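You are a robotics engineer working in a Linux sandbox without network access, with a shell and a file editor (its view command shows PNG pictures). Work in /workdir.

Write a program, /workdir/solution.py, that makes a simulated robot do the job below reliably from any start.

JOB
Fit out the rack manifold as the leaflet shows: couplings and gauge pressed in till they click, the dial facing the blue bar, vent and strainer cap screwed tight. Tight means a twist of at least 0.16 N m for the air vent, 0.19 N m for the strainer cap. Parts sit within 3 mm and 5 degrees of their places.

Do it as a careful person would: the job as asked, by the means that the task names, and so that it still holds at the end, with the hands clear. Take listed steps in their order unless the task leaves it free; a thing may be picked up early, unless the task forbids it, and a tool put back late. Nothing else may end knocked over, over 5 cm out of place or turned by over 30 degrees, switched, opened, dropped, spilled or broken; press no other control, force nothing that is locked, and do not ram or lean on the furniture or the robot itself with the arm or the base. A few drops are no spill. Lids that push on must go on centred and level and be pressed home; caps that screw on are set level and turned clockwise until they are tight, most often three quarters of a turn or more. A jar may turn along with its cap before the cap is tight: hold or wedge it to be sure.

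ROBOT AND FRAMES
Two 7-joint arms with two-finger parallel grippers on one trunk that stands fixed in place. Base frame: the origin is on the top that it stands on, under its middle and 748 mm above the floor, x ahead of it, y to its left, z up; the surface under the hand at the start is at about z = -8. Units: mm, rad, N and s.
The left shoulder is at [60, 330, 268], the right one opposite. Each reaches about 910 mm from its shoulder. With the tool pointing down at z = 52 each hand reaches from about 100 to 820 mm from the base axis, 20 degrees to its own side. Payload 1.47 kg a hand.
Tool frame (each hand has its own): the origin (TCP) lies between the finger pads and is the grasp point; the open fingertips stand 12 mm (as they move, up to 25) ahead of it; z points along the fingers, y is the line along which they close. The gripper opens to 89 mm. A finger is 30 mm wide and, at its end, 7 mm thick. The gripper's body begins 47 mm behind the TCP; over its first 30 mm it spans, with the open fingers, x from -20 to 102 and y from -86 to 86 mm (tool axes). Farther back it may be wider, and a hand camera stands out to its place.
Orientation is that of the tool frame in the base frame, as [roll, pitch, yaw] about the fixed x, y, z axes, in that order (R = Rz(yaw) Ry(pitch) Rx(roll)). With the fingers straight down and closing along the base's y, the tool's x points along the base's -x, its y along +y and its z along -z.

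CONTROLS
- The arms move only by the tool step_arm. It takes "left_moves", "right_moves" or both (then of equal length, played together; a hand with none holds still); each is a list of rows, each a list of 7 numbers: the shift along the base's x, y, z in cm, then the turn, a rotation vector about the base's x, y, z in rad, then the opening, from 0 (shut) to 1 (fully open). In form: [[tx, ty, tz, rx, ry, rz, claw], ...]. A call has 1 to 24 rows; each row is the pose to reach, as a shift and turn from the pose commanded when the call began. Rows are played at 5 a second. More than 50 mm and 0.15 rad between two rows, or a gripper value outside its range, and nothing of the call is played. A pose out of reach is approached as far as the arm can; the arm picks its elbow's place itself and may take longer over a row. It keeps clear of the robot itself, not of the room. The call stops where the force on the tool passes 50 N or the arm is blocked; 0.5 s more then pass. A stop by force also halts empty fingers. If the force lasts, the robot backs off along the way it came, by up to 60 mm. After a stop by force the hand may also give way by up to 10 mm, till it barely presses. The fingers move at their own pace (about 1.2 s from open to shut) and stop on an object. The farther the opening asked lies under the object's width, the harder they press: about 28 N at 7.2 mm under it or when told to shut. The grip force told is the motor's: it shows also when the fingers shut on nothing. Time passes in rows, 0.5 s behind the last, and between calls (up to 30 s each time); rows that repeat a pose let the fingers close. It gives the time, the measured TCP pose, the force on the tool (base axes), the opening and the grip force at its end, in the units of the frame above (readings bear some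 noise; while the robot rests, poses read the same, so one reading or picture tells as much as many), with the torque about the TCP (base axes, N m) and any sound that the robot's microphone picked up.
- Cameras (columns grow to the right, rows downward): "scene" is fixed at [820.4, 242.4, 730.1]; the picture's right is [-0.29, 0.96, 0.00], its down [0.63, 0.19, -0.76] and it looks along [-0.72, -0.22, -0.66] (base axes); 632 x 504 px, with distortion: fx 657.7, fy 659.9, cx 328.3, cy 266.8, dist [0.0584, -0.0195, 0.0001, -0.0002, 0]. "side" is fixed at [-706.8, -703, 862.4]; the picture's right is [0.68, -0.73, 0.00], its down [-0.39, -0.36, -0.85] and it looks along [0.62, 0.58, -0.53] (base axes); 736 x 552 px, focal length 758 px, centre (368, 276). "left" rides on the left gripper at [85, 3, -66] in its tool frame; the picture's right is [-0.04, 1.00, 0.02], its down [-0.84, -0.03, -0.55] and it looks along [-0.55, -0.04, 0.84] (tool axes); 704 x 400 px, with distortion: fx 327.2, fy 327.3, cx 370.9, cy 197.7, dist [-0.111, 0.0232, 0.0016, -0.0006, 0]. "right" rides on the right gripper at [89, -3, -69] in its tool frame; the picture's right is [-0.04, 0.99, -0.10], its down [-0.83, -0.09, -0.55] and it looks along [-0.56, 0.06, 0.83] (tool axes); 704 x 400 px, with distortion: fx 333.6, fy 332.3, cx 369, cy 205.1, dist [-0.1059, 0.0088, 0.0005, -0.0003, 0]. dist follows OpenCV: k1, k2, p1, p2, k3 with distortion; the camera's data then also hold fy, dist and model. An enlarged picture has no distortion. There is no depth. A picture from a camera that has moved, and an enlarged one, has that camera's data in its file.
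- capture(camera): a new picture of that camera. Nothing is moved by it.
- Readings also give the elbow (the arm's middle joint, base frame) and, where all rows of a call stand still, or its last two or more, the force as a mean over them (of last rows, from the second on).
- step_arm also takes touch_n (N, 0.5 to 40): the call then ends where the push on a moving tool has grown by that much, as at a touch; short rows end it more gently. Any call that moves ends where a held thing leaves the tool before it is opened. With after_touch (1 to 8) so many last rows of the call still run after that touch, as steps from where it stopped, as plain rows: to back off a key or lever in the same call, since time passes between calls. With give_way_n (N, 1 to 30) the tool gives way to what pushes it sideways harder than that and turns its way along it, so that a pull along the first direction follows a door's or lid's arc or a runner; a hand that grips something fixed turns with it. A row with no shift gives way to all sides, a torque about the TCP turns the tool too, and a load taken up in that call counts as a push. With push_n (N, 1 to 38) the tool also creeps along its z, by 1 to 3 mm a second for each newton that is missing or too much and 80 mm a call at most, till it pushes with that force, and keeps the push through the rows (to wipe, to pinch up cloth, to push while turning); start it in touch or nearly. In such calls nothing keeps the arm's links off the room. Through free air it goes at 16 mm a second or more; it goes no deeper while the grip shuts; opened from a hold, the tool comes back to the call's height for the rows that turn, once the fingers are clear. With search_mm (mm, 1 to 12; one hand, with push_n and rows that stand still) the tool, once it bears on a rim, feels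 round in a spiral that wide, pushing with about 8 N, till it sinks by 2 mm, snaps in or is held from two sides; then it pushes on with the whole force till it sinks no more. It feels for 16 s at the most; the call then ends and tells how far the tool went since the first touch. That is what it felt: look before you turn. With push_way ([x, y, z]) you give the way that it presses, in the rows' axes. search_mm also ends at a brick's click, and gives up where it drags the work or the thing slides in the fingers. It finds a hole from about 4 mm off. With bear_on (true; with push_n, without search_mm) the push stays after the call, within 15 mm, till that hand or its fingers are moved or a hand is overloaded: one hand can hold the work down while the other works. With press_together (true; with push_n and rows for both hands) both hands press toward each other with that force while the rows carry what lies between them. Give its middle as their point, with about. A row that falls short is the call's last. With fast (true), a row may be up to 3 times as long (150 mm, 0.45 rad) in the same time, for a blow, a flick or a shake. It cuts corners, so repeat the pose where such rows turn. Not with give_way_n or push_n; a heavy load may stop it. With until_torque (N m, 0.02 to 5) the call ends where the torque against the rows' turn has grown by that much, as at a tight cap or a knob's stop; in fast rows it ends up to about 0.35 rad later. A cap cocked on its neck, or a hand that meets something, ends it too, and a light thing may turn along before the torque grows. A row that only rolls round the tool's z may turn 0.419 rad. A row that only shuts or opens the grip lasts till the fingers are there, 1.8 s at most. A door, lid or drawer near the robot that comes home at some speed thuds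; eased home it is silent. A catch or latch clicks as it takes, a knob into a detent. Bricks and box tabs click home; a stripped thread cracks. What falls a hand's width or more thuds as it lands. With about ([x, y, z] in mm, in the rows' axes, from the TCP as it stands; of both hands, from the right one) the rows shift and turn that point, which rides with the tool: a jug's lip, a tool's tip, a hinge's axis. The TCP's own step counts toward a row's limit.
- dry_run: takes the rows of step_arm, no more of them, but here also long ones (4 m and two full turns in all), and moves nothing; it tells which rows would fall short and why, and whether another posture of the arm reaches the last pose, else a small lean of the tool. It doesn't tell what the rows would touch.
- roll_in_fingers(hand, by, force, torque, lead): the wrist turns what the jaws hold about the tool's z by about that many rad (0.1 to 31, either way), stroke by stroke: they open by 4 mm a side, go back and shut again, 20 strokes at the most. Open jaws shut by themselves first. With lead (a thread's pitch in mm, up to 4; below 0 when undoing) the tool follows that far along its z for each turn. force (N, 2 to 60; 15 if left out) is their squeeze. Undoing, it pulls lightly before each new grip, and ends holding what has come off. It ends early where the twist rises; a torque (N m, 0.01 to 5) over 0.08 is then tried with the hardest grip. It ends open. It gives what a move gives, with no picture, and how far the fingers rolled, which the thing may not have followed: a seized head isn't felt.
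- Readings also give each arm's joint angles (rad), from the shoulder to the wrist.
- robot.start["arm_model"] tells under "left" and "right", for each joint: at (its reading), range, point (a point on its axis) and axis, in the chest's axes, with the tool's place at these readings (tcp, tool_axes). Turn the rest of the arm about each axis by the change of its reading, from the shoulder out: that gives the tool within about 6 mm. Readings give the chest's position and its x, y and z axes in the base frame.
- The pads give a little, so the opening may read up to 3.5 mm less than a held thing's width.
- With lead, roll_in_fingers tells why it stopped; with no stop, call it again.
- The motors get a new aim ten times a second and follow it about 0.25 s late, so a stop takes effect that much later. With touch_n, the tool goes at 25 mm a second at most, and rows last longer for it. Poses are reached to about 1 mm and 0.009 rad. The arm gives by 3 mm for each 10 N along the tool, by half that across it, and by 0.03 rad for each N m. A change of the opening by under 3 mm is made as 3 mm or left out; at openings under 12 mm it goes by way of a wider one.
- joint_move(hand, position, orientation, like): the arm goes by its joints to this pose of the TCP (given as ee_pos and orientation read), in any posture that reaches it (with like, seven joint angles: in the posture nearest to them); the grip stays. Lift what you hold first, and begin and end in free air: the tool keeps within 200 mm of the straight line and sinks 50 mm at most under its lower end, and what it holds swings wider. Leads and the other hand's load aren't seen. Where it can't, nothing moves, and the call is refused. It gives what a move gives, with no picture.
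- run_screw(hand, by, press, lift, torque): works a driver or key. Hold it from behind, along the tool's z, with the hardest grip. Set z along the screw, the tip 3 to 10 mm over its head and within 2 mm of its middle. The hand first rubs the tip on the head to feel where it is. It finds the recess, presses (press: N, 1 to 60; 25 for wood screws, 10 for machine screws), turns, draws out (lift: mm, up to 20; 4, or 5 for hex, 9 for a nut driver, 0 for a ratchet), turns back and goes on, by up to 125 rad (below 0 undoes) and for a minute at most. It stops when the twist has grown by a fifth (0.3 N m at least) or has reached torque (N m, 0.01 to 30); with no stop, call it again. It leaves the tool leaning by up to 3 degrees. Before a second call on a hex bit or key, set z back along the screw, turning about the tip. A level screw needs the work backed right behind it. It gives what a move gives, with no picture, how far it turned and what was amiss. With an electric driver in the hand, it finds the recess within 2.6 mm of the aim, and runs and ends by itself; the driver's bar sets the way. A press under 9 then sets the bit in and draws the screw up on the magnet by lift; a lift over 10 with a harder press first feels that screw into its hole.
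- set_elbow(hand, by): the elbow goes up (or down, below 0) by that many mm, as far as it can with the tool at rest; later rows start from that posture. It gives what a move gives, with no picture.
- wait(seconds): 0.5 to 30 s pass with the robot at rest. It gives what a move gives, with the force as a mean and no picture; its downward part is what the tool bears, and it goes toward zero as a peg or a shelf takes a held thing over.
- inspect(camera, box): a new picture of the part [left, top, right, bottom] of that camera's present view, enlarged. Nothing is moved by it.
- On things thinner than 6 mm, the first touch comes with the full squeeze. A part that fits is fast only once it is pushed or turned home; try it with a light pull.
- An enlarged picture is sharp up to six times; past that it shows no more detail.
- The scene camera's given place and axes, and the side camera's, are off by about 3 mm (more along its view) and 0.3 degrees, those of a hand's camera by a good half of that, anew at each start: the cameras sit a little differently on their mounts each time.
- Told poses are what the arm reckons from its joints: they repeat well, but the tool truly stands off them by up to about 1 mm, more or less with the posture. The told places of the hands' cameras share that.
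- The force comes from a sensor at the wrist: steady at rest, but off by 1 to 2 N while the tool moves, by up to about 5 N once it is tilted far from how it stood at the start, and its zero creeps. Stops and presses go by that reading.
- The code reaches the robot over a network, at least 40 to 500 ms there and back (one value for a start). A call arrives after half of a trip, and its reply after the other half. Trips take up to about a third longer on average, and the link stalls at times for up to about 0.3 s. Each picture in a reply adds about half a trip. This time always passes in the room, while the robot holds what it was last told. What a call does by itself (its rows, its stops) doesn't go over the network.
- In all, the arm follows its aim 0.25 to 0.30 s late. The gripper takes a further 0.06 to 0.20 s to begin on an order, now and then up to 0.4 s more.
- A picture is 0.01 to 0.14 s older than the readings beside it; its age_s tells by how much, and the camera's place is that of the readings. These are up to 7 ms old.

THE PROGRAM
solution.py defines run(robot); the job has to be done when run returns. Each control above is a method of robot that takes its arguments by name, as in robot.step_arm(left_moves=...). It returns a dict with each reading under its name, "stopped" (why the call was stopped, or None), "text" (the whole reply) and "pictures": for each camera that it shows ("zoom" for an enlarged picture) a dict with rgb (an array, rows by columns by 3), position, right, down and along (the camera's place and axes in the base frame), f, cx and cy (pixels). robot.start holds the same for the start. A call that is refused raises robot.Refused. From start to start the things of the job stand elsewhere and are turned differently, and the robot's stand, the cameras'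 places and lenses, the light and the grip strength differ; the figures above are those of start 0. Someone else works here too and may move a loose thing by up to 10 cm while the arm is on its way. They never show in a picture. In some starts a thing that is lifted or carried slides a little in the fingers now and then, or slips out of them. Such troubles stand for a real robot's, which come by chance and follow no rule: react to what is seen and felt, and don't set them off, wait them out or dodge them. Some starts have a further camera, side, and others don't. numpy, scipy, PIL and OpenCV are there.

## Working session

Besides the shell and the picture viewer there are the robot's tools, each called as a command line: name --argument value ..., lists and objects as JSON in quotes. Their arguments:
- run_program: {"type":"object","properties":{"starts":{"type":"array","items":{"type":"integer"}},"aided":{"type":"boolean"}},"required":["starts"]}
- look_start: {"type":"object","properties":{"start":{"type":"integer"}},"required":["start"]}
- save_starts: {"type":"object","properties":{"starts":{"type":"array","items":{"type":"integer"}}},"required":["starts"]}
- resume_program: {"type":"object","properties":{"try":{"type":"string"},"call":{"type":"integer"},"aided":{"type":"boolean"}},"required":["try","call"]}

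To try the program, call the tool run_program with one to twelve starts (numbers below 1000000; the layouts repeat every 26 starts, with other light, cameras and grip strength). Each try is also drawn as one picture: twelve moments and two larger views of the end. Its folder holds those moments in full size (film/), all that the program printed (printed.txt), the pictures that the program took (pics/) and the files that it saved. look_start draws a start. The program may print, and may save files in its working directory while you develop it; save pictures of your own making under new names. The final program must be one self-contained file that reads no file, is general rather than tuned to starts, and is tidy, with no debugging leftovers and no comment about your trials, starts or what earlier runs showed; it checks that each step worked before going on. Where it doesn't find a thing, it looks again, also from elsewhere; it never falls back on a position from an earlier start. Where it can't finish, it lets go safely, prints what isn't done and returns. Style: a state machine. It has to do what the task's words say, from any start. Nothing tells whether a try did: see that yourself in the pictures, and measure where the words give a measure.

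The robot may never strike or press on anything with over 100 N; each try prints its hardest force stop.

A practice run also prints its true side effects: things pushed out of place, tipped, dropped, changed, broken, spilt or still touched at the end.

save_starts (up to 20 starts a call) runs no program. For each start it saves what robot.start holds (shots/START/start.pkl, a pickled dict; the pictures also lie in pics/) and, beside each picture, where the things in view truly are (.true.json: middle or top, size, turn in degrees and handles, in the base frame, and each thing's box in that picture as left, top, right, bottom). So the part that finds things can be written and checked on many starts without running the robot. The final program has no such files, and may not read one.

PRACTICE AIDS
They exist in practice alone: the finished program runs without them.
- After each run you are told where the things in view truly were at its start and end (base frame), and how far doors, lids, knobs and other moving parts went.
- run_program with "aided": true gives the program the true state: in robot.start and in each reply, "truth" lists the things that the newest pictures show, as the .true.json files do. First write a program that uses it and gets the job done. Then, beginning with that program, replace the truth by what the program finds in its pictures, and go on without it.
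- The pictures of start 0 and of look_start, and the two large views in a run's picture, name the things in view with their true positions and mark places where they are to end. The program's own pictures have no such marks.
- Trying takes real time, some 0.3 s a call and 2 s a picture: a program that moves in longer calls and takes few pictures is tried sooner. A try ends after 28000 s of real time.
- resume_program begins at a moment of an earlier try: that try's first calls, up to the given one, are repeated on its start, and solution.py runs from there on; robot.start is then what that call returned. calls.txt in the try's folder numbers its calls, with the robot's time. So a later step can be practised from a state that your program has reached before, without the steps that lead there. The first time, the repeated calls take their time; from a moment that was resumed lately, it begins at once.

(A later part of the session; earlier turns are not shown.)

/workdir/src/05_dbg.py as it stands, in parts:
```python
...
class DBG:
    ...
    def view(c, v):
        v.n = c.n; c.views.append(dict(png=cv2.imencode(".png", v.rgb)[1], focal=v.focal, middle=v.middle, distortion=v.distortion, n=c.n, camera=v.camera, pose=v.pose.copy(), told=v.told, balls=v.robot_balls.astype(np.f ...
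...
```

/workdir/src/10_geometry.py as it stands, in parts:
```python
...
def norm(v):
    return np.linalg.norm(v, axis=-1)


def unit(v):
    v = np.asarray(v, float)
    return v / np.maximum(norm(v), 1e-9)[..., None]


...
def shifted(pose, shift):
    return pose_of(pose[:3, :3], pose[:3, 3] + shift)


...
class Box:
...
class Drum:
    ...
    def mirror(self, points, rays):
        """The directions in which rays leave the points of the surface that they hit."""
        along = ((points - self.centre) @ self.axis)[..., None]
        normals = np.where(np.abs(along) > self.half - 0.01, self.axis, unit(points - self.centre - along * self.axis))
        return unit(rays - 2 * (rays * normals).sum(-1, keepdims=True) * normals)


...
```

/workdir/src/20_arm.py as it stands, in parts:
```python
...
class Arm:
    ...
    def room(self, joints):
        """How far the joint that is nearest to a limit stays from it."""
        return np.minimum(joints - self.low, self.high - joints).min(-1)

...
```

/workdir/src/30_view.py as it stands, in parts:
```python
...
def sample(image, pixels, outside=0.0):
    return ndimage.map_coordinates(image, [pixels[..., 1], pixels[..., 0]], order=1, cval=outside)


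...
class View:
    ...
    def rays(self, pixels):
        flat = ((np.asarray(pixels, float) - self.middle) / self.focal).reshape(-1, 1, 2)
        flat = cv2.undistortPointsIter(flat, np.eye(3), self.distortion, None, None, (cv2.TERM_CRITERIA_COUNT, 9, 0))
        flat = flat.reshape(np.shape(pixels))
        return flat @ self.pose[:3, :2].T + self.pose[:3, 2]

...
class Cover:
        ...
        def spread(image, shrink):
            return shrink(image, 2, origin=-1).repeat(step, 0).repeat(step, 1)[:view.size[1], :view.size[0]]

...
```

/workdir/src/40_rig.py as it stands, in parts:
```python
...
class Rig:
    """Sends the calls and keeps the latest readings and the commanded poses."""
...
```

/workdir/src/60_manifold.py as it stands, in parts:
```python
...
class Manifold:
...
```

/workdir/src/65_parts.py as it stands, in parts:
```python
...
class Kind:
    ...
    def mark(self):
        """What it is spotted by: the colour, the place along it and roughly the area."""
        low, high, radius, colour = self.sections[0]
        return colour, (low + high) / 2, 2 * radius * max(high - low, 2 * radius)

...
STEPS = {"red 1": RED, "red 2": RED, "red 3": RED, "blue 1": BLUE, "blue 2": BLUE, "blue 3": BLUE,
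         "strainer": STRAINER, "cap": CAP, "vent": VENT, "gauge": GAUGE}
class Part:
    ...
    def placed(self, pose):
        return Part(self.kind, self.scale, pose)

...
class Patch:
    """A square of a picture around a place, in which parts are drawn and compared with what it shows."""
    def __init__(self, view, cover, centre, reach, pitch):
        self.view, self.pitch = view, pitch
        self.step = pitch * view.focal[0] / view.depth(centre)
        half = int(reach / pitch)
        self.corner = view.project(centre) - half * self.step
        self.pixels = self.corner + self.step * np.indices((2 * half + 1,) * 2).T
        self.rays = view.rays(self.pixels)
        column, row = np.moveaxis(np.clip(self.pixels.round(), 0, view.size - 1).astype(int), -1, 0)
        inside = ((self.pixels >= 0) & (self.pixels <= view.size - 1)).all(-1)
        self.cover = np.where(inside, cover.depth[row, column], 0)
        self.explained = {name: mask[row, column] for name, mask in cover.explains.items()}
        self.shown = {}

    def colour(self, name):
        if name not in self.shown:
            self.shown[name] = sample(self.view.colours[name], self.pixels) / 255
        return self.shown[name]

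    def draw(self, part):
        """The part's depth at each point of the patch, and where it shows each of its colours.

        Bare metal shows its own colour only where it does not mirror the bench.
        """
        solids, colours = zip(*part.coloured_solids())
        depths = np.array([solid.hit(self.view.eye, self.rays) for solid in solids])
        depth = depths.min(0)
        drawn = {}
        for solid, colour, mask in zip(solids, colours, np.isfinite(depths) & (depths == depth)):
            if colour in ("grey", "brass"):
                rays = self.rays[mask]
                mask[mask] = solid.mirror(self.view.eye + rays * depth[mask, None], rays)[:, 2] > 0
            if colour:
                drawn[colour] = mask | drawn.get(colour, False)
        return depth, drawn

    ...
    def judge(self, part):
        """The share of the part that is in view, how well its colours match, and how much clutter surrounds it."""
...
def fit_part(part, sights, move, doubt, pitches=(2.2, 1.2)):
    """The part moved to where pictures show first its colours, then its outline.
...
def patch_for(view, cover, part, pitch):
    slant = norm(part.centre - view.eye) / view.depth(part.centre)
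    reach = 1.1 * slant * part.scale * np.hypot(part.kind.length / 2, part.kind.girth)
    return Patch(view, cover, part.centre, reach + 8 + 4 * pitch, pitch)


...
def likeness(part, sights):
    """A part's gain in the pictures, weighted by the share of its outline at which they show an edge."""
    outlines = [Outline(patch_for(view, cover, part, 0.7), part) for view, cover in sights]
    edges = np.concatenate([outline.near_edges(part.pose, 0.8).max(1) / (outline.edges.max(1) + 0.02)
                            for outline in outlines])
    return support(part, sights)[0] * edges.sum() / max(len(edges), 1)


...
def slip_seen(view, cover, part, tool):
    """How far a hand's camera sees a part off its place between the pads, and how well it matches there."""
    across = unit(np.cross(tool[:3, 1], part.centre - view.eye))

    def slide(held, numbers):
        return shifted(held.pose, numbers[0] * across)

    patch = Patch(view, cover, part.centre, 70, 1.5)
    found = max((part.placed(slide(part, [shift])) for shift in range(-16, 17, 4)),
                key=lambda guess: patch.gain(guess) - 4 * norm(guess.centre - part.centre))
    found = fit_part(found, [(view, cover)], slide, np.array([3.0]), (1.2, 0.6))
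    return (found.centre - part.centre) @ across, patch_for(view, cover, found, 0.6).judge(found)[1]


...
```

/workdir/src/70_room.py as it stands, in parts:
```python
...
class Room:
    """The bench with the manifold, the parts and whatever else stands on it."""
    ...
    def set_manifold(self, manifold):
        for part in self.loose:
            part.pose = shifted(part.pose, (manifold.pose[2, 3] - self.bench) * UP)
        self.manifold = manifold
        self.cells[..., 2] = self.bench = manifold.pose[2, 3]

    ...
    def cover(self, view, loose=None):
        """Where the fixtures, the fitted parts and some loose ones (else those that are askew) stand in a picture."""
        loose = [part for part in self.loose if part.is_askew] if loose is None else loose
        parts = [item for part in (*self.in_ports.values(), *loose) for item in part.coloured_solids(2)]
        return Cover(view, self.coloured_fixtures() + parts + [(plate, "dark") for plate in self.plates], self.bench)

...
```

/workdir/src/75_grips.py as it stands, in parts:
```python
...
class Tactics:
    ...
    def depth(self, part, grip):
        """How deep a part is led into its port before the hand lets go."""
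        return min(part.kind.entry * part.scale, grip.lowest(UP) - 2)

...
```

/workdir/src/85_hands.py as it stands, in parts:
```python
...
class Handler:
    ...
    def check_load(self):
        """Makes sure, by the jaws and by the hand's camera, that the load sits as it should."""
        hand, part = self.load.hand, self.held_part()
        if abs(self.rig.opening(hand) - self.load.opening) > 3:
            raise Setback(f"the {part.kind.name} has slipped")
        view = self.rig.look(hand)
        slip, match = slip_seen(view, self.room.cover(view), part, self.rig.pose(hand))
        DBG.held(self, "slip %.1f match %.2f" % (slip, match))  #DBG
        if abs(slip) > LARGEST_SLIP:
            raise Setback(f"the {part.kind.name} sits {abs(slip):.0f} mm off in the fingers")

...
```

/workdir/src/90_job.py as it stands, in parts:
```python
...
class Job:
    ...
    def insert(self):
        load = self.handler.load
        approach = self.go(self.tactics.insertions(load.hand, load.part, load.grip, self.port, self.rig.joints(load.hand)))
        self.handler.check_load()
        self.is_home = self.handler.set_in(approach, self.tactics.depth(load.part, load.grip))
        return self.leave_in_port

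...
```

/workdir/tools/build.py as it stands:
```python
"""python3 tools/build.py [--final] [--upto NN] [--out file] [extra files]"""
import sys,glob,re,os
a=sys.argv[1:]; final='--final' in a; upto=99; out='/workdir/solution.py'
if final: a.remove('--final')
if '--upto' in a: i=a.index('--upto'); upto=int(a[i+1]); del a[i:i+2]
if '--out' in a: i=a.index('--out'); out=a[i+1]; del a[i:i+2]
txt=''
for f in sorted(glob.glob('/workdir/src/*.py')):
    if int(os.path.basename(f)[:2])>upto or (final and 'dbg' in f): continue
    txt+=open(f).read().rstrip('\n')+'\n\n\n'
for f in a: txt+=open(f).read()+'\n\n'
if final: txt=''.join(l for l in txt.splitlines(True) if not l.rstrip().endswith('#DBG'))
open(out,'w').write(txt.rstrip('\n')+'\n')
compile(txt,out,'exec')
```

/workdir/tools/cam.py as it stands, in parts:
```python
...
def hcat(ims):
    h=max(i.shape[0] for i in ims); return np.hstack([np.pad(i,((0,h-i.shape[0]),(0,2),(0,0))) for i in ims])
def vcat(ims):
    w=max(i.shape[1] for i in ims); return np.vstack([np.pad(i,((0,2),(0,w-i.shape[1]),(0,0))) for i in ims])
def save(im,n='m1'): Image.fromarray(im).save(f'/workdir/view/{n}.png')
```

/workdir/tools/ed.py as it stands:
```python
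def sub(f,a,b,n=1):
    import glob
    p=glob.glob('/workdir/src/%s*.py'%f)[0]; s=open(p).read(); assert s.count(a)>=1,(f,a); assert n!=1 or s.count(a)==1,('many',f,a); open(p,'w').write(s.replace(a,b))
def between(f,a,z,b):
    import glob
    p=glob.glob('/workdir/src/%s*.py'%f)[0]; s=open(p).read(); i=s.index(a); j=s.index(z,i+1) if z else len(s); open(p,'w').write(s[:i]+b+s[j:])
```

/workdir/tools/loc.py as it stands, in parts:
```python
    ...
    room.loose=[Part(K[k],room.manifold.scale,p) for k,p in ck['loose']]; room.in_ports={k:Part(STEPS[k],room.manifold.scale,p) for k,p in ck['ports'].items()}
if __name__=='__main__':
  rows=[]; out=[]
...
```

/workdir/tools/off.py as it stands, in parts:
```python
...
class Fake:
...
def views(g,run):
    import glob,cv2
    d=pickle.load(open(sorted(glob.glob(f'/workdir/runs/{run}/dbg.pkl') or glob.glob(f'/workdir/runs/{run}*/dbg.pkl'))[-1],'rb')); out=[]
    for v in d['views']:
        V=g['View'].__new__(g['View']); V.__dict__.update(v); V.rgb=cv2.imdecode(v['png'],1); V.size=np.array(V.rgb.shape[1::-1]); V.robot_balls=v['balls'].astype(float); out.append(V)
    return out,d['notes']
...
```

```bash
cd /workdir && cat tools/held.py | head -40; cat tools/ctx.py; sed -n 1,156p src/30_view.py
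```

```text
import sys; sys.path.insert(0,'/workdir/tools')
from acc import *
ims=[]
only=[a[2:] for a in sys.argv[1:] if a.startswith('k=')]
for run in [a for a in sys.argv[1:] if '=' not in a]:
    vs,no=views(g,run); r=[n for n in no if n['tag']=='check'][0]; M=Manifold(*r['numbers']); room=Room(Rig(Fake(2))); room.set_manifold(M); V={v.n:v for v in vs}
    for b in r['leaflet']: B=Box.__new__(Box); B.__dict__.update(b); room.leaflet.append(B)
    for v in vs: v.bench_tones=r['tones'][v.camera]
    for n in no:
        if n['tag']!='held' or (only and not any(o in n['kind'] for o in only)): continue
        v=V[n['n']]; K=[k for k in KINDS if k.name==n['kind']][0]; p=Part(K,M.scale,n['pose']); T=n['tool']; room.in_ports={k:Part(STEPS[k],M.scale,q) for k,q in n['ports'].items()}
        cov=room.cover(v); d,m=slip_seen(v,cov,p,T); ts=[t for t in v.truth if t['name']==NAME[K.name]]
        t=min(ts,key=lambda t:norm(t['centre']-p.centre)) if ts else None; s=unit(p.centre-v.eye); B=np.array([np.cross(T[:3,1],s),s]).T
        print(n['n'],n['what'][:5],K.name[:12],'across %.1f match %.2f'%(d,m),'true(across,depth)',t and ((t['centre']-p.centre)@B).round(1),t and t['tilt'])
        ims.append(overlay(v,cov,p.placed(shifted(p.pose,d*B[:,0])),str(n['n'])))
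save(vcat([hcat(ims[i:i+9]) for i in range(0,min(len(ims),36),9)]))
from acc import *
def context(run):
    vs,no=views(g,run); r=[n for n in no if n['tag']=='room'][0]; M=Manifold(*r['numbers']); st=int(run.split('start')[1])
    room=Room(Rig(Fake(st%26))); room.set_manifold(M)
    for v in vs: v.pose=v.told@r['corr'][v.camera]; v.bench_tones=r['tones'][v.camera]
    retone([v for v in vs if v.n<=r['n']],M); tn={v.camera:v.bench_tones for v in vs if v.n<=r['n']}
    for v in vs: v.bench_tones=tn[v.camera]
    return vs,no,room
def crop(v,c,reach=50,size=200,img=None):
    p=v.project(c); r=reach*v.focal[0]/v.depth(c); k=size/2/r; A=np.array([[k,0,size/2-p[0]*k],[0,k,size/2-p[1]*k]]); im=cv2.warpAffine(v.rgb if img is None else img,A,(size,size),flags=cv2.INTER_CUBIC)
    return im if im.ndim==3 else np.dstack([im]*3)
# ----------------------------------------------------------------------------
# Pictures
# ----------------------------------------------------------------------------
USUAL_BENCH_TONES = (-0.5, -0.08, 4.95)


def ramp(value, low, high):
    """Rises from 0 at `low` to 1 at `high` (or falls, where `high` is the smaller)."""
    return np.clip((value - low) / (high - low), 0, 1)


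def sample(image, pixels, outside=0.0):
    return ndimage.map_coordinates(image, [pixels[..., 1], pixels[..., 0]], order=1, cval=outside)


def disc(radius):
    return cv2.getStructuringElement(cv2.MORPH_ELLIPSE, (2 * radius + 1,) * 2)


def lattice(low, high, pitch, height):
    """Level grid of places; its rows run along x, its columns along y."""
    x, y = np.meshgrid(np.arange(low[0], high[0], pitch), np.arange(low[1], high[1], pitch), indexing="ij")
    return np.stack([x, y, np.full_like(x, height)], -1)


class View:
    """A picture and the camera that took it."""

    def __init__(self, picture, camera, correction):
        self.camera = camera
        self.rgb = np.ascontiguousarray(picture["rgb"], np.uint8)
        axes = np.stack([picture["right"], picture["down"], picture["along"]], 1)
        self.told = pose_of(Rotation.from_matrix(axes).as_matrix(), picture["position"])
        self.pose = self.told @ correction
        self.focal = np.array([picture["f"], picture.get("fy", picture["f"])], float)
        self.middle = np.array([picture["cx"], picture["cy"]]) - 0.5
        self.distortion = np.array(picture.get("dist", np.zeros(5)), float)
        self.size = np.array(self.rgb.shape[1::-1])
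        self.robot_balls = np.empty((0, 4))
        self.bench_tones = USUAL_BENCH_TONES

    @property
    def eye(self):
        return self.pose[:3, 3]

    def depth(self, points):
        return (points - self.eye) @ self.pose[:3, 2]

    def project(self, points):
        local = (np.asarray(points, float) - self.eye) @ self.pose[:3, :3]
        x, y = np.moveaxis(local[..., :2] / np.maximum(local[..., 2:], 1), -1, 0)
        if self.distortion.any():
            k1, k2, p1, p2, k3 = self.distortion
            r2 = np.minimum(x * x + y * y, 3)
            grow = 1 + r2 * (k1 + r2 * (k2 + r2 * k3))
            skew = 2 * np.clip(p1 * y + p2 * x, -0.02, 0.02)
            x, y = x * (grow + skew) + p2 * r2, y * (grow + skew) + p1 * r2
        return np.stack([x, y], -1) * self.focal + self.middle

    def shows(self, points, border=0):
        pixels = self.project(points)
        return ((pixels >= border) & (pixels <= self.size - 1 - border)).all(-1) & (self.depth(points) > 20)

    def rays(self, pixels):
        flat = ((np.asarray(pixels, float) - self.middle) / self.focal).reshape(-1, 1, 2)
        flat = cv2.undistortPointsIter(flat, np.eye(3), self.distortion, None, None, (cv2.TERM_CRITERIA_COUNT, 9, 0))
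        flat = flat.reshape(np.shape(pixels))
        return flat @ self.pose[:3, :2].T + self.pose[:3, 2]

    def on_level(self, pixels, height):
        rays = self.rays(pixels)
        return self.eye + rays * (height - self.eye[2]) / np.minimum(rays[..., 2:], -1e-3)

    def flat(self, image, places, outside=0.0):
        """The values of an image of this view at a grid of places."""
        pixels = self.project(places).astype(np.float32)
        pixels[self.depth(places) < 20] = -9
        return cv2.remap(image, pixels, None, cv2.INTER_LINEAR, borderValue=outside)

    @cached_property
    def grey(self):
        return self.rgb.mean(2, dtype=np.float32)

    @cached_property
    def layers(self):
        return cv2.split(cv2.GaussianBlur(np.float32(self.rgb), (0, 0), 0.6))

    def tones(self):
        """Logarithms of red over green, of blue over green, and of green."""
        red, green, blue = np.moveaxis(np.log(cv2.GaussianBlur(self.rgb + np.float32(12), (0, 0), 0.5)), -1, 0)
        return red - green, blue - green, green

    @cached_property
    def colours(self):
        """For each colour, how much each pixel is of it, from 0 to 255."""
        warm, cool, light = self.tones()
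        bench_warm, bench_cool, bench_light = self.bench_tones
        lit = ramp(light + np.maximum(np.maximum(warm, cool), 0) - bench_light, -1.2, -0.9)
        red = lit * ramp(warm - np.maximum(cool, -cool / 2), 0.3, 0.7)
        blue = lit * ramp(cool - bench_cool, 0.1, 0.25) * ramp(cool - warm - bench_cool + bench_warm, 0.1, 0.45)
        green = lit * ramp(cool - bench_cool, -0.08, -0.18) * ramp(warm, -0.1, -0.22)
        brass = lit * ramp(cool - bench_cool / 2, -0.22, -0.42) * ramp(warm, -0.3, -0.15) * (1 - red)
        dull = np.maximum(1 - red - blue - green ** 3 - brass, 0)
        bench = lit * dull * ramp(warm / bench_warm, 0.35, 0.65)
        nearby = cv2.blur(bench * (light - bench_light), (121, 121)) / (cv2.blur(bench, (121, 121)) + 0.02)
        dark = (dull - bench) * ramp(light - bench_light - nearby, -0.1, -0.3)
        shares = {"red": red, "blue": blue, "green": green, "brass": brass, "bench": bench, "dark": dark,
                  "grey": dull - bench, "any": 1 - bench}
        return {name: np.uint8(255 * share) for name, share in shares.items()}


class Cover:
    """Where known things, given as solids with their colours, and the robot stand in a picture."""

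    def __init__(self, view, coloured_solids, bench):
        step = 3
        rays = view.rays(np.stack(np.meshgrid(*(np.arange(0, side, step) for side in view.size)), -1))
        ways = unit(rays).astype(np.float32)
        depth = np.full(rays.shape[:2], np.inf, np.float32)
        front = np.full(rays.shape[:2], "", "U5")

        def sighted(centre, radius):
            offset = np.float32(centre - view.eye)
            if norm(offset) < radius:
                return np.nonzero(depth)
            return np.nonzero(ways @ offset > np.sqrt(offset @ offset - radius ** 2))

        def enter(where, depths, colour):
            front[tuple(index[depths < depth[where]] for index in where)] = colour
            depth[where] = np.minimum(depth[where], depths)

        def spread(image, shrink):
            return shrink(image, 2, origin=-1).repeat(step, 0).repeat(step, 1)[:view.size[1], :view.size[0]]

        for solid, colour in coloured_solids:
            where = sighted(solid.centre, norm(solid.extent))
            depths = solid.hit(view.eye, rays[where])
            depths[depths * np.minimum(rays[where][:, 2], -1e-6) < bench - 1 - view.eye[2]] = np.inf
            enter(where, depths, colour or "any")
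        for ball in view.robot_balls + [0, 0, 0, 2.5]:
            if norm(ball[:3] - view.eye) > ball[3] + 10 and view.depth(ball[:3]) > -ball[3]:
                enter(sighted(ball[:3], ball[3]), view.depth(ball[:3]), "any")
        self.depth = spread(depth, ndimage.minimum_filter)
        # For each colour, where the known things may show it themselves.
        self.explains = {name: np.isfinite(self.depth) for name in ("grey", "any")}
        self.explains["dark"] = spread((front != "") & (front != "grey"), ndimage.maximum_filter)
        for name in ("red", "blue", "green", "brass"):
            self.explains[name] = spread((front == name) | (front == "any"), ndimage.maximum_filter)


def bench_tones(views, places):
    """The tones of the blue-green bench top as one camera renders it, from places where most is bare."""
    tones = np.concatenate([np.transpose([sample(tone, view.project(places[view.shows(places)]))
                                          for tone in view.tones()]) for view in views])
    tones = tones[(tones[:, 0] < -0.12) & (tones[:, 2] > 4.1)]
    return np.median(tones, 0) if len(tones) > 50 else USUAL_BENCH_TONES
```

```bash
cd /workdir && cat > tools/hv.py <<'EOF'
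"""hv.py RUN N... : held part views, with the colour masks"""
import sys; sys.path.insert(0,'/workdir/tools')
from ctx import *
run=sys.argv[1]
vs,no=views(g,run); r=[n for n in no if n['tag']=='check'][0]; M=Manifold(*r['numbers']); room=Room(Rig(Fake(2))); room.set_manifold(M); V={v.n:v for v in vs}
for v in vs: v.bench_tones=r['tones'][v.camera]
print(r['tones'])
rows=[]
for n in no:
    if n['tag']!='held' or str(n['n']) not in sys.argv[2:]: continue
    v=V[n['n']]; K=[k for k in KINDS if k.name==n['kind']][0]; p=Part(K,M.scale,n['pose']); T=n['tool']; room.in_ports={k:Part(STEPS[k],M.scale,q) for k,q in n['ports'].items()}
    cov=room.cover(v); P=patch_for(v,cov,p,0.4); d,dr=P.draw(p)
    im=np.dstack([sample(v.rgb[...,k],P.pixels) for k in range(3)]); c=K.mark[0]
    ims=[im, np.dstack([np.uint8(255*P.colour(c))]*3), np.dstack([np.uint8(255*dr[c]),np.uint8(255*np.isfinite(d)),np.uint8(255*(d<P.cover))])]
    rows.append(hcat([cv2.resize(i,(260,260)) for i in ims])); print(n['n'],n['what'],slip_seen(v,cov,p,T))
save(vcat(rows))
EOF
rm -f view/*; python3 tools/hv.py 041_start220 160 163 186; ls view
```

```text
{'scene': array([-0.4 ,  0.  ,  4.82], dtype=float32), 'right': array([-0.39,  0.01,  4.86], dtype=float32), 'left': array([-0.42, -0.12,  4.83], dtype=float32), 'side': array([-0.58, -0.04,  4.78], dtype=float32)}
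160 slip 0.6 match 0.50 (np.float64(0.6681788242798589), np.float64(0.4999759753100109))
163 slip 15.0 match 0.00 (np.float64(15.073086807232306), 0.0)
186 slip 0.8 match 0.83 (np.float64(0.8326451733160743), np.float64(0.8287135934976293))
m1.png
```

View /workdir/view/m1.png

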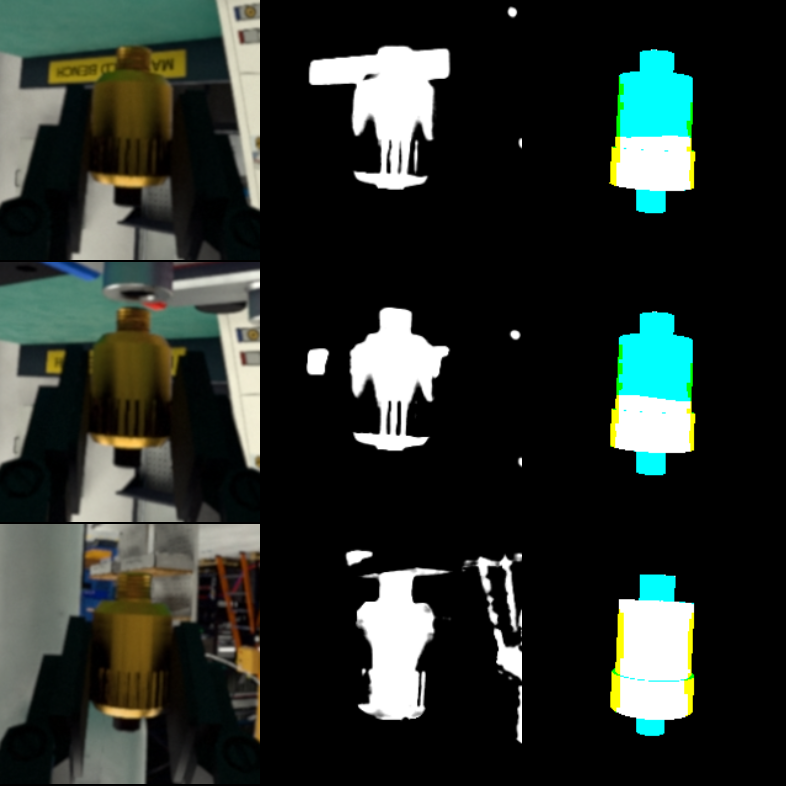

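```bash
cd /workdir && grep -H 'HELD slip' runs/03[3-9]*/log.txt runs/04*/log.txt | sed 's/runs\///; s/\/log.txt:\[\([0-9]*\) [^]]*\] HELD/ \1/' | awk '{s=$4<0?-$4:$4; if (s>2.6 || $6<0.55) print $1,$2,$4,$6,$7,$8}' | column -c 200; grep -h 'HELD slip' runs/03[3-9]*/log.txt runs/04*/log.txt | wc -l
```

```text
309bash: column: command not found
```

```bash
cd /workdir && grep -H 'HELD slip' runs/03[3-9]*/log.txt runs/04*/log.txt | sed 's/runs\///; s/\/log.txt:\[\([0-9]*\) [^]]*\] HELD/ \1/' | awk '{s=$4<0?-$4:$4; if (s>2.6 || $6<0.55) print $1,$2,$4,$6,$7,$8}' | paste - - -
```

```text
034_start160 199 3.4 0.81 air vent	034_start160 323 4.5 0.89 gauge true-model	034_start165 101 3.6 0.68 strainer true-model
035_start182 482 -0.7 0.00 air vent	035_start182 485 -1.0 0.00 air vent	035_start183 286 3.5 0.54 blue coupling
035_start183 289 -7.2 0.00 blue coupling	035_start183 315 0.0 0.00 blue coupling	035_start183 402 0.0 0.00 blue coupling
036_start186 292 -1.9 0.25 strainer true-model	036_start186 295 -1.7 0.29 strainer true-model	036_start186 396 0.5 0.00 air vent
036_start186 399 0.2 0.00 air vent	036_start187 292 3.2 0.82 blue coupling	036_start187 607 4.7 1.19 gauge true-model
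036_start187 631 2.9 0.85 gauge true-model	036_start188 273 0.1 0.50 blue coupling	036_start189 414 -1.7 0.42 strainer true-model
036_start189 417 -1.7 0.42 strainer true-model	036_start190 427 2.9 0.53 strainer true-model	036_start191 444 -1.7 0.35 strainer true-model
036_start191 447 -1.7 0.41 strainer true-model	040_start218 274 0.0 0.00 blue coupling	040_start219 387 5.9 0.52 strainer [
040_start219 406 -0.9 0.38 strainer [	040_start219 409 -1.0 0.40 strainer [	040_start219 558 18.4 0.90 air vent
040_start219 634 -3.9 1.20 gauge [	040_start220 144 -2.7 0.75 red coupling	040_start220 147 -2.8 0.78 red coupling
040_start220 189 -2.7 0.81 blue coupling	040_start220 332 -0.6 0.53 strainer [	040_start220 364 0.3 0.47 strainer [
040_start220 396 0.3 0.45 strainer [	041_start187 126 3.9 0.77 red coupling	041_start187 129 4.1 0.74 red coupling
041_start220 160 0.6 0.50 air vent	041_start220 163 15.0 0.00 air vent	
```

```bash
cd /workdir && cat > tools/hv.py <<'EOF'
"""hv.py RUN:N ... : held part views, with the colour masks"""
import sys; sys.path.insert(0,'/workdir/tools')
from ctx import *
def helds(run):
    vs,no=views(g,run); r=[n for n in no if n['tag']=='check'][0]; M=Manifold(*r['numbers']); room=Room(Rig(Fake(2))); room.set_manifold(M); V={v.n:v for v in vs}
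    for b in r['leaflet']: B=Box.__new__(Box); B.__dict__.update(b); room.leaflet.append(B)
    for v in vs: v.bench_tones=r['tones'][v.camera]
    for n in no:
        if n['tag']!='held': continue
        v=V[n['n']]; K=[k for k in KINDS if k.name==n['kind']][0]; p=Part(K,M.scale,n['pose']); room.in_ports={k:Part(STEPS[k],M.scale,q) for k,q in n['ports'].items()}
        yield n,v,room,p,n['tool']
if __name__=='__main__':
  rows=[]
  for a in sys.argv[1:]:
    run,k=a.split(':')
    for n,v,room,p,T in helds(run):
        if str(n['n']) not in k.split(','): continue
        cov=room.cover(v); P=patch_for(v,cov,p,0.4); d,dr=P.draw(p)
        im=np.dstack([sample(v.rgb[...,k],P.pixels) for k in range(3)]); c=p.kind.mark[0]; im=np.uint8(255*(im/255.)**.7)
        ims=[im, np.dstack([np.uint8(255*P.colour(c))]*3), np.dstack([np.uint8(255*dr[c]),np.uint8(255*np.isfinite(d)),np.uint8(255*(d<P.cover))])]
        rows.append(hcat([cv2.resize(i,(190,190)) for i in ims])); print(run,n['n'],n['what'],np.round(slip_seen(v,cov,p,T),2))
  save(vcat([hcat(rows[i:i+2]) for i in range(0,len(rows),2)]))
EOF
rm -f view/*; python3 tools/hv.py 035_start182:482 036_start186:292,396 035_start183:286,289,315 040_start218:274 040_start219:387 041_start187:129 036_start187:607; ls view
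```

```text
035_start182 482 slip -0.7 match 0.00 [-0.71  0.  ]
036_start186 292 slip -1.9 match 0.25 [-1.92  0.25]
036_start186 396 slip 0.5 match 0.00 [0.54 0.  ]
035_start183 286 slip 3.5 match 0.54 [3.51 0.54]
035_start183 289 slip -7.2 match 0.00 [-7.18  0.  ]
035_start183 315 slip 0.0 match 0.00 [0. 0.]
040_start218 274 slip 0.0 match 0.00 [0. 0.]
040_start219 387 slip 5.9 match 0.52 [5.88 0.52]
041_start187 129 slip 4.1 match 0.74 [4.09 0.74]
036_start187 607 slip 4.7 match 1.19 [4.67 1.19]
m1.png
```

View /workdir/view/m1.png

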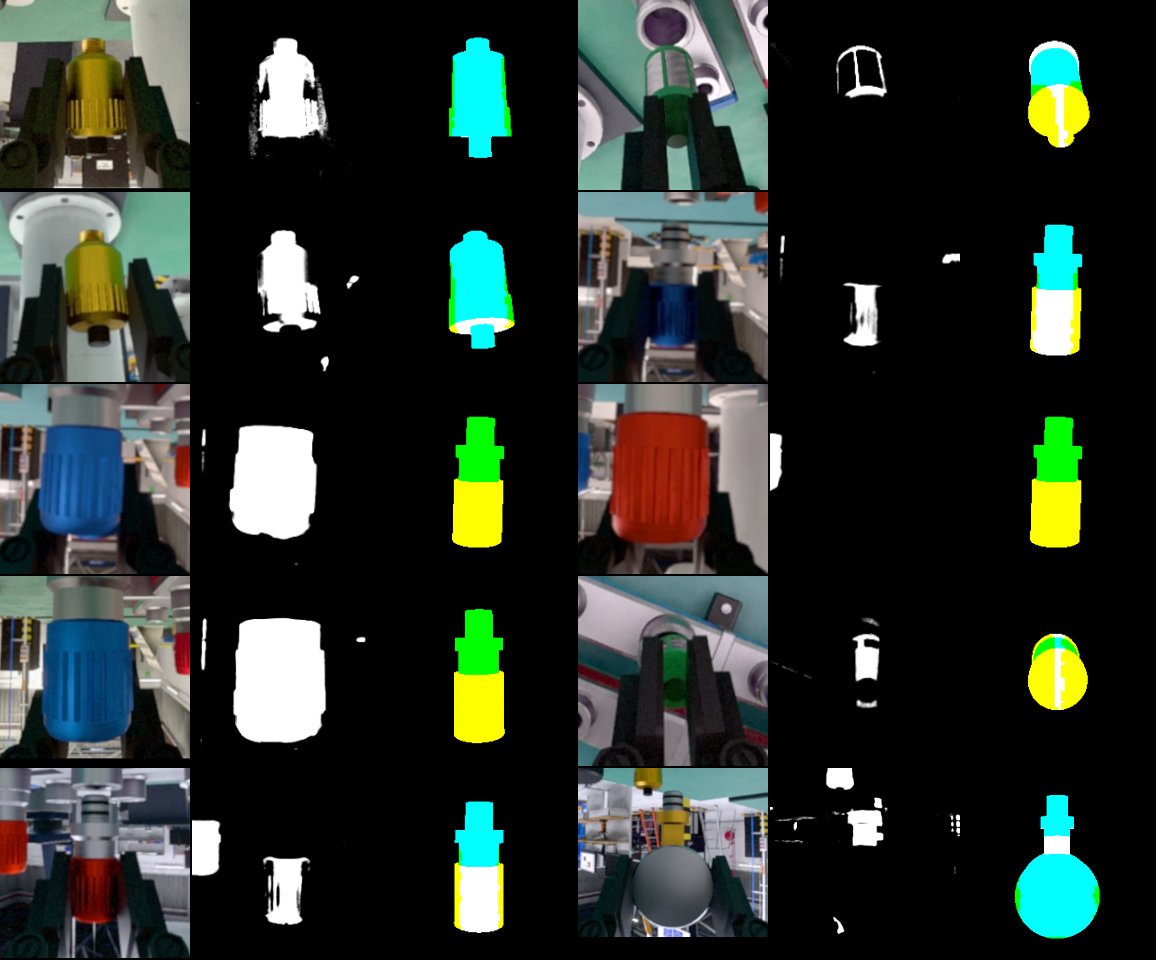

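```bash
cd /workdir && cat > /tmp/e.py <<'EOF'
import sys; sys.path.insert(0,'/workdir/tools')
from ed import *
sub('30','''        self.depth = spread(depth, ndimage.minimum_filter)
''','''        self.bench = bench
        self.depth = spread(depth, ndimage.minimum_filter)
''')
sub('65','''        self.view, self.pitch = view, pitch
''','''        self.view, self.pitch, self.bench = view, pitch, cover.bench
''')
sub('65','''        Bare metal shows its own colour only where it does not mirror the bench.
''','''        Steel does not show its own colour where it mirrors the bench, nor does brass close above the bench.
''')
sub('65','''                rays = self.rays[mask]
                mask[mask] = solid.mirror(self.view.eye + rays * depth[mask, None], rays)[:, 2] > 0
''','''                points = self.view.eye + self.rays[mask] * depth[mask, None]
                high_brass = (colour == "brass") & (points[:, 2] > self.bench + 55)
                mask[mask] = high_brass | (solid.mirror(points, self.rays[mask])[:, 2] > 0)
''')
sub('65','''    patch = Patch(view, cover, part.centre, 70, 1.5)
    found''','''    patch = Patch(view, cover, part.centre, 70, 1.5)
    if patch.judge(part)[0] < 0.3:
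        return 0.0, 0.0
    found''')
EOF
python3 /tmp/e.py; python3 tools/build.py; cat > tools/hall.py <<'EOF'
import sys; sys.path.insert(0,'/workdir/tools')
from hv import *
for run in sys.argv[1:]:
    for n,v,room,p,T in helds(run):
        cov=room.cover(v); d,m=slip_seen(v,cov,p,T); old=float(n['what'].split()[1]); iv=Patch(v,cov,p.centre,70,1.5).judge(p)[0]
        ts=[t for t in (v.truth or []) if t['name']==NAME[p.kind.name]]
        t=min(ts,key=lambda t:norm(t['centre']-p.centre)) if ts else None; s=unit(p.centre-v.eye); B=np.array([unit(np.cross(T[:3,1],s)),s]).T
        if abs(d-old)>0.7 or abs(d)>3 or iv<0.45: print(run,n['n'],p.kind.name[:8],n['what'],'-> %.1f %.2f inview %.2f'%(d,m,iv),t and ((t['centre']-p.centre)@B).round(1),t and t['tilt'])
EOF
export OMP_NUM_THREADS=1 OPENBLAS_NUM_THREADS=1; (python3 tools/hall.py $(cd runs; ls -d 035* 036_start18*) > /tmp/a.txt 2>&1 &  python3 tools/hall.py $(cd runs; ls -d 034* 036_start19* 040* 041*) > /tmp/b.txt 2>&1; wait); cat /tmp/a.txt /tmp/b.txt
```

```text
035_start183 286 blue cou slip 3.5 match 0.54 -> 3.5 0.54 inview 0.87 [1.4 1.3] 1
035_start183 289 blue cou slip -7.2 match 0.00 -> 0.0 0.00 inview 0.00 [0.7 0.9] 1
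035_start183 315 blue cou slip 0.0 match 0.00 -> 0.0 0.00 inview 0.00 [0.7 0. ] 0
035_start183 402 blue cou slip 0.0 match 0.00 -> 0.0 0.00 inview 0.00 [-1.8  0.4] 1
035_start184 390 air vent slip -1.1 match 0.76 -> 0.3 0.63 inview 0.88 [-0.6  1. ] 0
035_start185 321 blue cou slip 2.0 match 0.76 -> 0.0 0.00 inview 0.29 [ 0.4 -0.4] 0
035_start185 360 strainer slip -0.2 match 0.58 -> 0.0 0.00 inview 0.17 [ 1.2 -0.4] 0
035_start185 363 strainer slip -0.2 match 0.60 -> 0.0 0.00 inview 0.17 [1.2 0. ] 1
036_start186 396 air vent slip 0.5 match 0.00 -> -0.8 0.81 inview 0.91 [ 1.9 -1.9] 0
036_start186 399 air vent slip 0.2 match 0.00 -> -0.6 0.83 inview 0.91 [ 1.1 -0.6] 1
036_start187 292 blue cou slip 3.2 match 0.82 -> 3.2 0.82 inview 0.88 [ 0.8 -0.4] 0
036_start187 607 gauge slip 4.7 match 1.19 -> 3.9 0.90 inview 0.96 [4.  2.1] 2
036_start187 628 gauge slip 2.5 match 0.85 -> 1.8 0.81 inview 0.98 [1.8 1.7] 3
036_start187 631 gauge slip 2.9 match 0.85 -> 2.2 0.81 inview 0.98 [2.5 2.3] 3
036_start188 442 air vent slip -0.2 match 0.87 -> 0.8 0.84 inview 0.85 [ 0.6 -0.6] 1
036_start188 445 air vent slip 0.0 match 0.85 -> 0.8 0.85 inview 0.86 [0.4 0.1] 1
036_start188 504 gauge slip 1.2 match 1.20 -> -0.4 1.20 inview 0.96 [-1.   1.4] 1
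034_start160 95 strainer slip 1.5 match 0.55 -> -0.5 0.62 inview 0.48 [-0.7 -0.4] 1
034_start160 98 strainer slip 1.4 match 0.79 -> -0.4 0.79 inview 0.49 [-0.9  0.4] 1
034_start160 199 air vent slip 3.4 match 0.81 -> 1.4 0.83 inview 0.87 [1.9 2.4] 14
034_start160 323 gauge slip 4.5 match 0.89 -> 6.0 0.98 inview 0.95 [ 4.7 -6. ] 1
034_start160 356 gauge slip -0.5 match 0.89 -> 0.3 0.93 inview 0.97 [ 0.3 -3.4] 1
034_start160 359 gauge slip -1.2 match 0.88 -> 0.2 0.95 inview 0.95 [-0.2 -3.3] 1
034_start165 101 strainer slip 3.6 match 0.68 -> 0.1 0.72 inview 0.47 [1.3 1.1] 1
034_start165 104 strainer slip 2.4 match 0.71 -> 0.1 0.74 inview 0.50 [1.8 0.8] 1
036_start190 424 strainer slip -1.4 match 0.59 -> 0.0 0.00 inview 0.21 [-0.6  0.2] 0
036_start190 427 strainer slip 2.9 match 0.53 -> 0.0 0.00 inview 0.19 [-1.3 -0.1] 0
036_start190 513 air vent slip -1.2 match 0.97 -> 0.2 0.84 inview 0.93 [-0.8  0.8] 0
036_start191 398 blue cou slip 2.2 match 0.86 -> 0.0 0.00 inview 0.24 [-0.5 -0. ] 1
036_start191 530 air vent slip 1.8 match 0.69 -> -0.3 0.64 inview 0.94 [-0.7 -0.1] 2
036_start191 533 air vent slip 2.1 match 0.74 -> 0.4 0.69 inview 0.93 [-1.1  0.3] 2
036_start191 588 gauge slip 0.5 match 0.87 -> -0.3 0.84 inview 0.97 [-0.  -0.2] 1
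036_start191 591 gauge slip 0.8 match 0.90 -> 0.1 0.88 inview 0.96 [-0.3  0.4] 1
040_start218 274 blue cou slip 0.0 match 0.00 -> 0.0 0.00 inview 0.00 None None
040_start219 384 strainer slip -0.2 match 0.57 -> 0.0 0.00 inview 0.16 None None
040_start219 387 strainer slip 5.9 match 0.52 -> 0.0 0.00 inview 0.17 None None
040_start219 558 air vent slip 18.4 match 0.90 -> 0.0 0.77 inview 0.90 None None
040_start219 634 gauge slip -3.9 match 1.20 -> -4.0 1.20 inview 0.92 None None
040_start219 637 gauge slip -1.0 match 1.20 -> -3.9 1.20 inview 0.92 None None
040_start220 475 air vent slip -0.7 match 0.56 -> 0.2 0.87 inview 0.91 None None
041_start187 126 red coup slip 3.9 match 0.77 -> 3.8 0.77 inview 0.84 None None
041_start187 129 red coup slip 4.1 match 0.74 -> 4.1 0.74 inview 0.88 None None
041_start220 160 air vent slip 0.6 match 0.50 -> 5.0 0.73 inview 0.92 None None
041_start220 163 air vent slip 15.0 match 0.00 -> 1.1 0.71 inview 0.91 None None
```

```bash
cd /workdir && cat > tools/hall2.py <<'EOF'
import sys; sys.path.insert(0,'/workdir/tools')
from hv import *
rng=np.random.default_rng(0)
for run in sys.argv[1:]:
    for n,v,room,p,T in helds(run):
        cov=room.cover(v); S=[(v,cov)]; ac=unit(np.cross(T[:3,1],p.centre-v.eye))
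        d,m=slip_seen(v,cov,p,T)
        if abs(d)>2.8: print('REAL',run,n['n'],p.kind.name[:8],'%.1f'%d,np.round([likeness(p,S),likeness(p.placed(shifted(p.pose,d*ac)),S)]))
        if m and rng.random()<0.35:
            s=rng.choice([-6,6]); q=p.placed(shifted(p.pose,(d-s)*ac)); d2,m2=slip_seen(v,cov,q,T)
            print('SYN',p.kind.name[:3]+p.kind.name[-3:],'%d %.1f %.2f'%(s,d2,likeness(q,S)/likeness(q.placed(shifted(q.pose,d2*ac)),S)))
EOF
export OMP_NUM_THREADS=1 OPENBLAS_NUM_THREADS=1; (python3 tools/hall2.py $(cd runs; ls -d 035* 036_start18*) > /tmp/a.txt 2>&1 &  python3 tools/hall2.py $(cd runs; ls -d 034* 036_start19* 040* 041*) > /tmp/b.txt 2>&1; wait); grep -h REAL /tmp/a.txt /tmp/b.txt; grep -h SYN /tmp/a.txt /tmp/b.txt | cut -c5- | sort | paste - - - - -
```

```text
REAL 035_start183 286 blue cou 3.5 [ 50. 120.]
REAL 036_start187 292 blue cou 3.2 [141. 183.]
REAL 036_start187 607 gauge 3.9 [705. 947.]
REAL 034_start160 323 gauge 6.0 [101. 252.]
REAL 040_start219 634 gauge -4.0 [104. 329.]
REAL 040_start219 637 gauge -3.9 [ 59. 166.]
REAL 040_start220 147 red coup -2.8 [ 34. 135.]
REAL 041_start187 126 red coup 3.8 [217. 364.]
REAL 041_start187 129 red coup 4.1 [160. 312.]
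REAL 041_start220 160 air vent 5.0 [245. 211.]
airent -6 -6.0 0.05	airent -6 -6.0 0.07	airent -6 -6.0 0.32	airent -6 -6.0 0.39	airent -6 -6.0 0.40
airent 6 5.6 0.24	airent 6 6.0 0.06	airent 6 6.0 0.27	airent 6 6.0 0.36	airent 6 6.0 0.40
bluing -6 -6.0 -0.07	bluing -6 -6.0 -0.27	bluing -6 -6.0 -0.35	bluing -6 -6.0 -1.13	bluing -6 -6.0 -1.40
bluing -6 -6.0 -1.59	bluing -6 -6.0 -1.96	bluing -6 -6.0 0.22	bluing -6 -6.0 1.01	bluing -6 -6.1 -0.19
bluing -6 -6.1 0.12	bluing -6 -6.1 0.13	bluing 6 5.8 0.38	bluing 6 5.9 0.37	bluing 6 6.0 -0.29
bluing 6 6.0 -0.30	bluing 6 6.0 -1.39	bluing 6 6.0 -1.46	bluing 6 6.0 0.20	bluing 6 6.0 0.40
bluing 6 6.0 4.31	bluing 6 6.1 -0.35	bluing 6 6.1 -0.42	bluing 6 6.2 0.58	gauuge -6 -5.7 0.46
gauuge -6 -5.8 0.34	gauuge -6 -5.9 0.28	gauuge -6 -6.0 0.34	gauuge -6 -6.0 0.43	gauuge 6 5.9 0.19
gauuge 6 6.0 0.10	gauuge 6 6.0 0.17	gauuge 6 6.0 0.41	gauuge 6 6.1 0.13	gauuge 6 6.1 0.30
gauuge 6 6.1 0.57	gauuge 6 6.2 0.04	reding -6 -5.9 0.26	reding -6 -6.0 -0.47	reding -6 -6.0 -0.48
reding -6 -6.0 -0.50	reding -6 -6.0 -1.07	reding -6 -6.0 -1.66	reding -6 -6.0 -1.83	reding -6 -6.0 -2.07
reding -6 -6.0 -5.80	reding -6 -6.0 0.23	reding -6 -6.0 0.30	reding -6 -6.1 0.15	reding -6 -6.1 23.33
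reding -6 -6.3 -0.12	reding 6 5.8 0.51	reding 6 5.8 4.42	reding 6 6.0 -0.35	reding 6 6.0 -0.48
reding 6 6.0 -0.83	reding 6 6.0 -1.51	reding 6 6.0 0.33	reding 6 6.0 0.57	reding 6 6.1 -0.46
reding 6 6.1 0.48	reding 6 6.2 0.39	strcap -6 -6.0 0.41	strcap -6 -6.1 0.25	strcap -6 -6.1 0.31
strcap -6 -6.1 0.61	strcap 6 6.0 0.06	strcap 6 6.0 0.38	strcap 6 6.0 0.39	strcap 6 6.0 0.52
strcap 6 6.1 0.27	strcap 6 6.1 0.54	strner -6 -6.0 -0.62	strner -6 -6.0 -1.38	strner -6 -6.0 -1.67
strner -6 -6.0 -6.76	strner -6 -6.0 0.47	strner -6 -6.0 0.48	strner -6 -6.0 0.51	strner -6 -6.0 1.13
strner -6 -6.0 2.35	strner 6 6.1 -0.38	strner 6 6.1 -0.44	strner 6 6.1 0.77	strner 6 6.1 1.79
```

```bash
cd /workdir && cat > /tmp/e.py <<'EOF'
import sys; sys.path.insert(0,'/workdir/tools')
from ed import *
sub('65','''    """How far a hand's camera sees a part off its place between the pads, and how well it matches there."""''','''    """How far a hand's camera sees a part off its place between the pads."""''')
sub('65','        return 0.0, 0.0\n','        return 0.0\n')
sub('65','''    found = fit_part(found, [(view, cover)], slide, np.array([3.0]), (1.2, 0.6))
    return (found.centre - part.centre) @ across, patch_for(view, cover, found, 0.6).judge(found)[1]
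''','''    sights = [(view, cover)]
    found = max(part, fit_part(found, sights, slide, np.array([3.0]), (1.2, 0.6)), key=lambda fit: likeness(fit, sights))
    return (found.centre - part.centre) @ across
''')
sub('85','slip, match = slip_seen','slip = slip_seen')
sub('85','"slip %.1f match %.2f" % (slip, match)','"slip %.1f" % slip')
EOF
python3 /tmp/e.py; python3 tools/build.py
```

```text
(no output)
```

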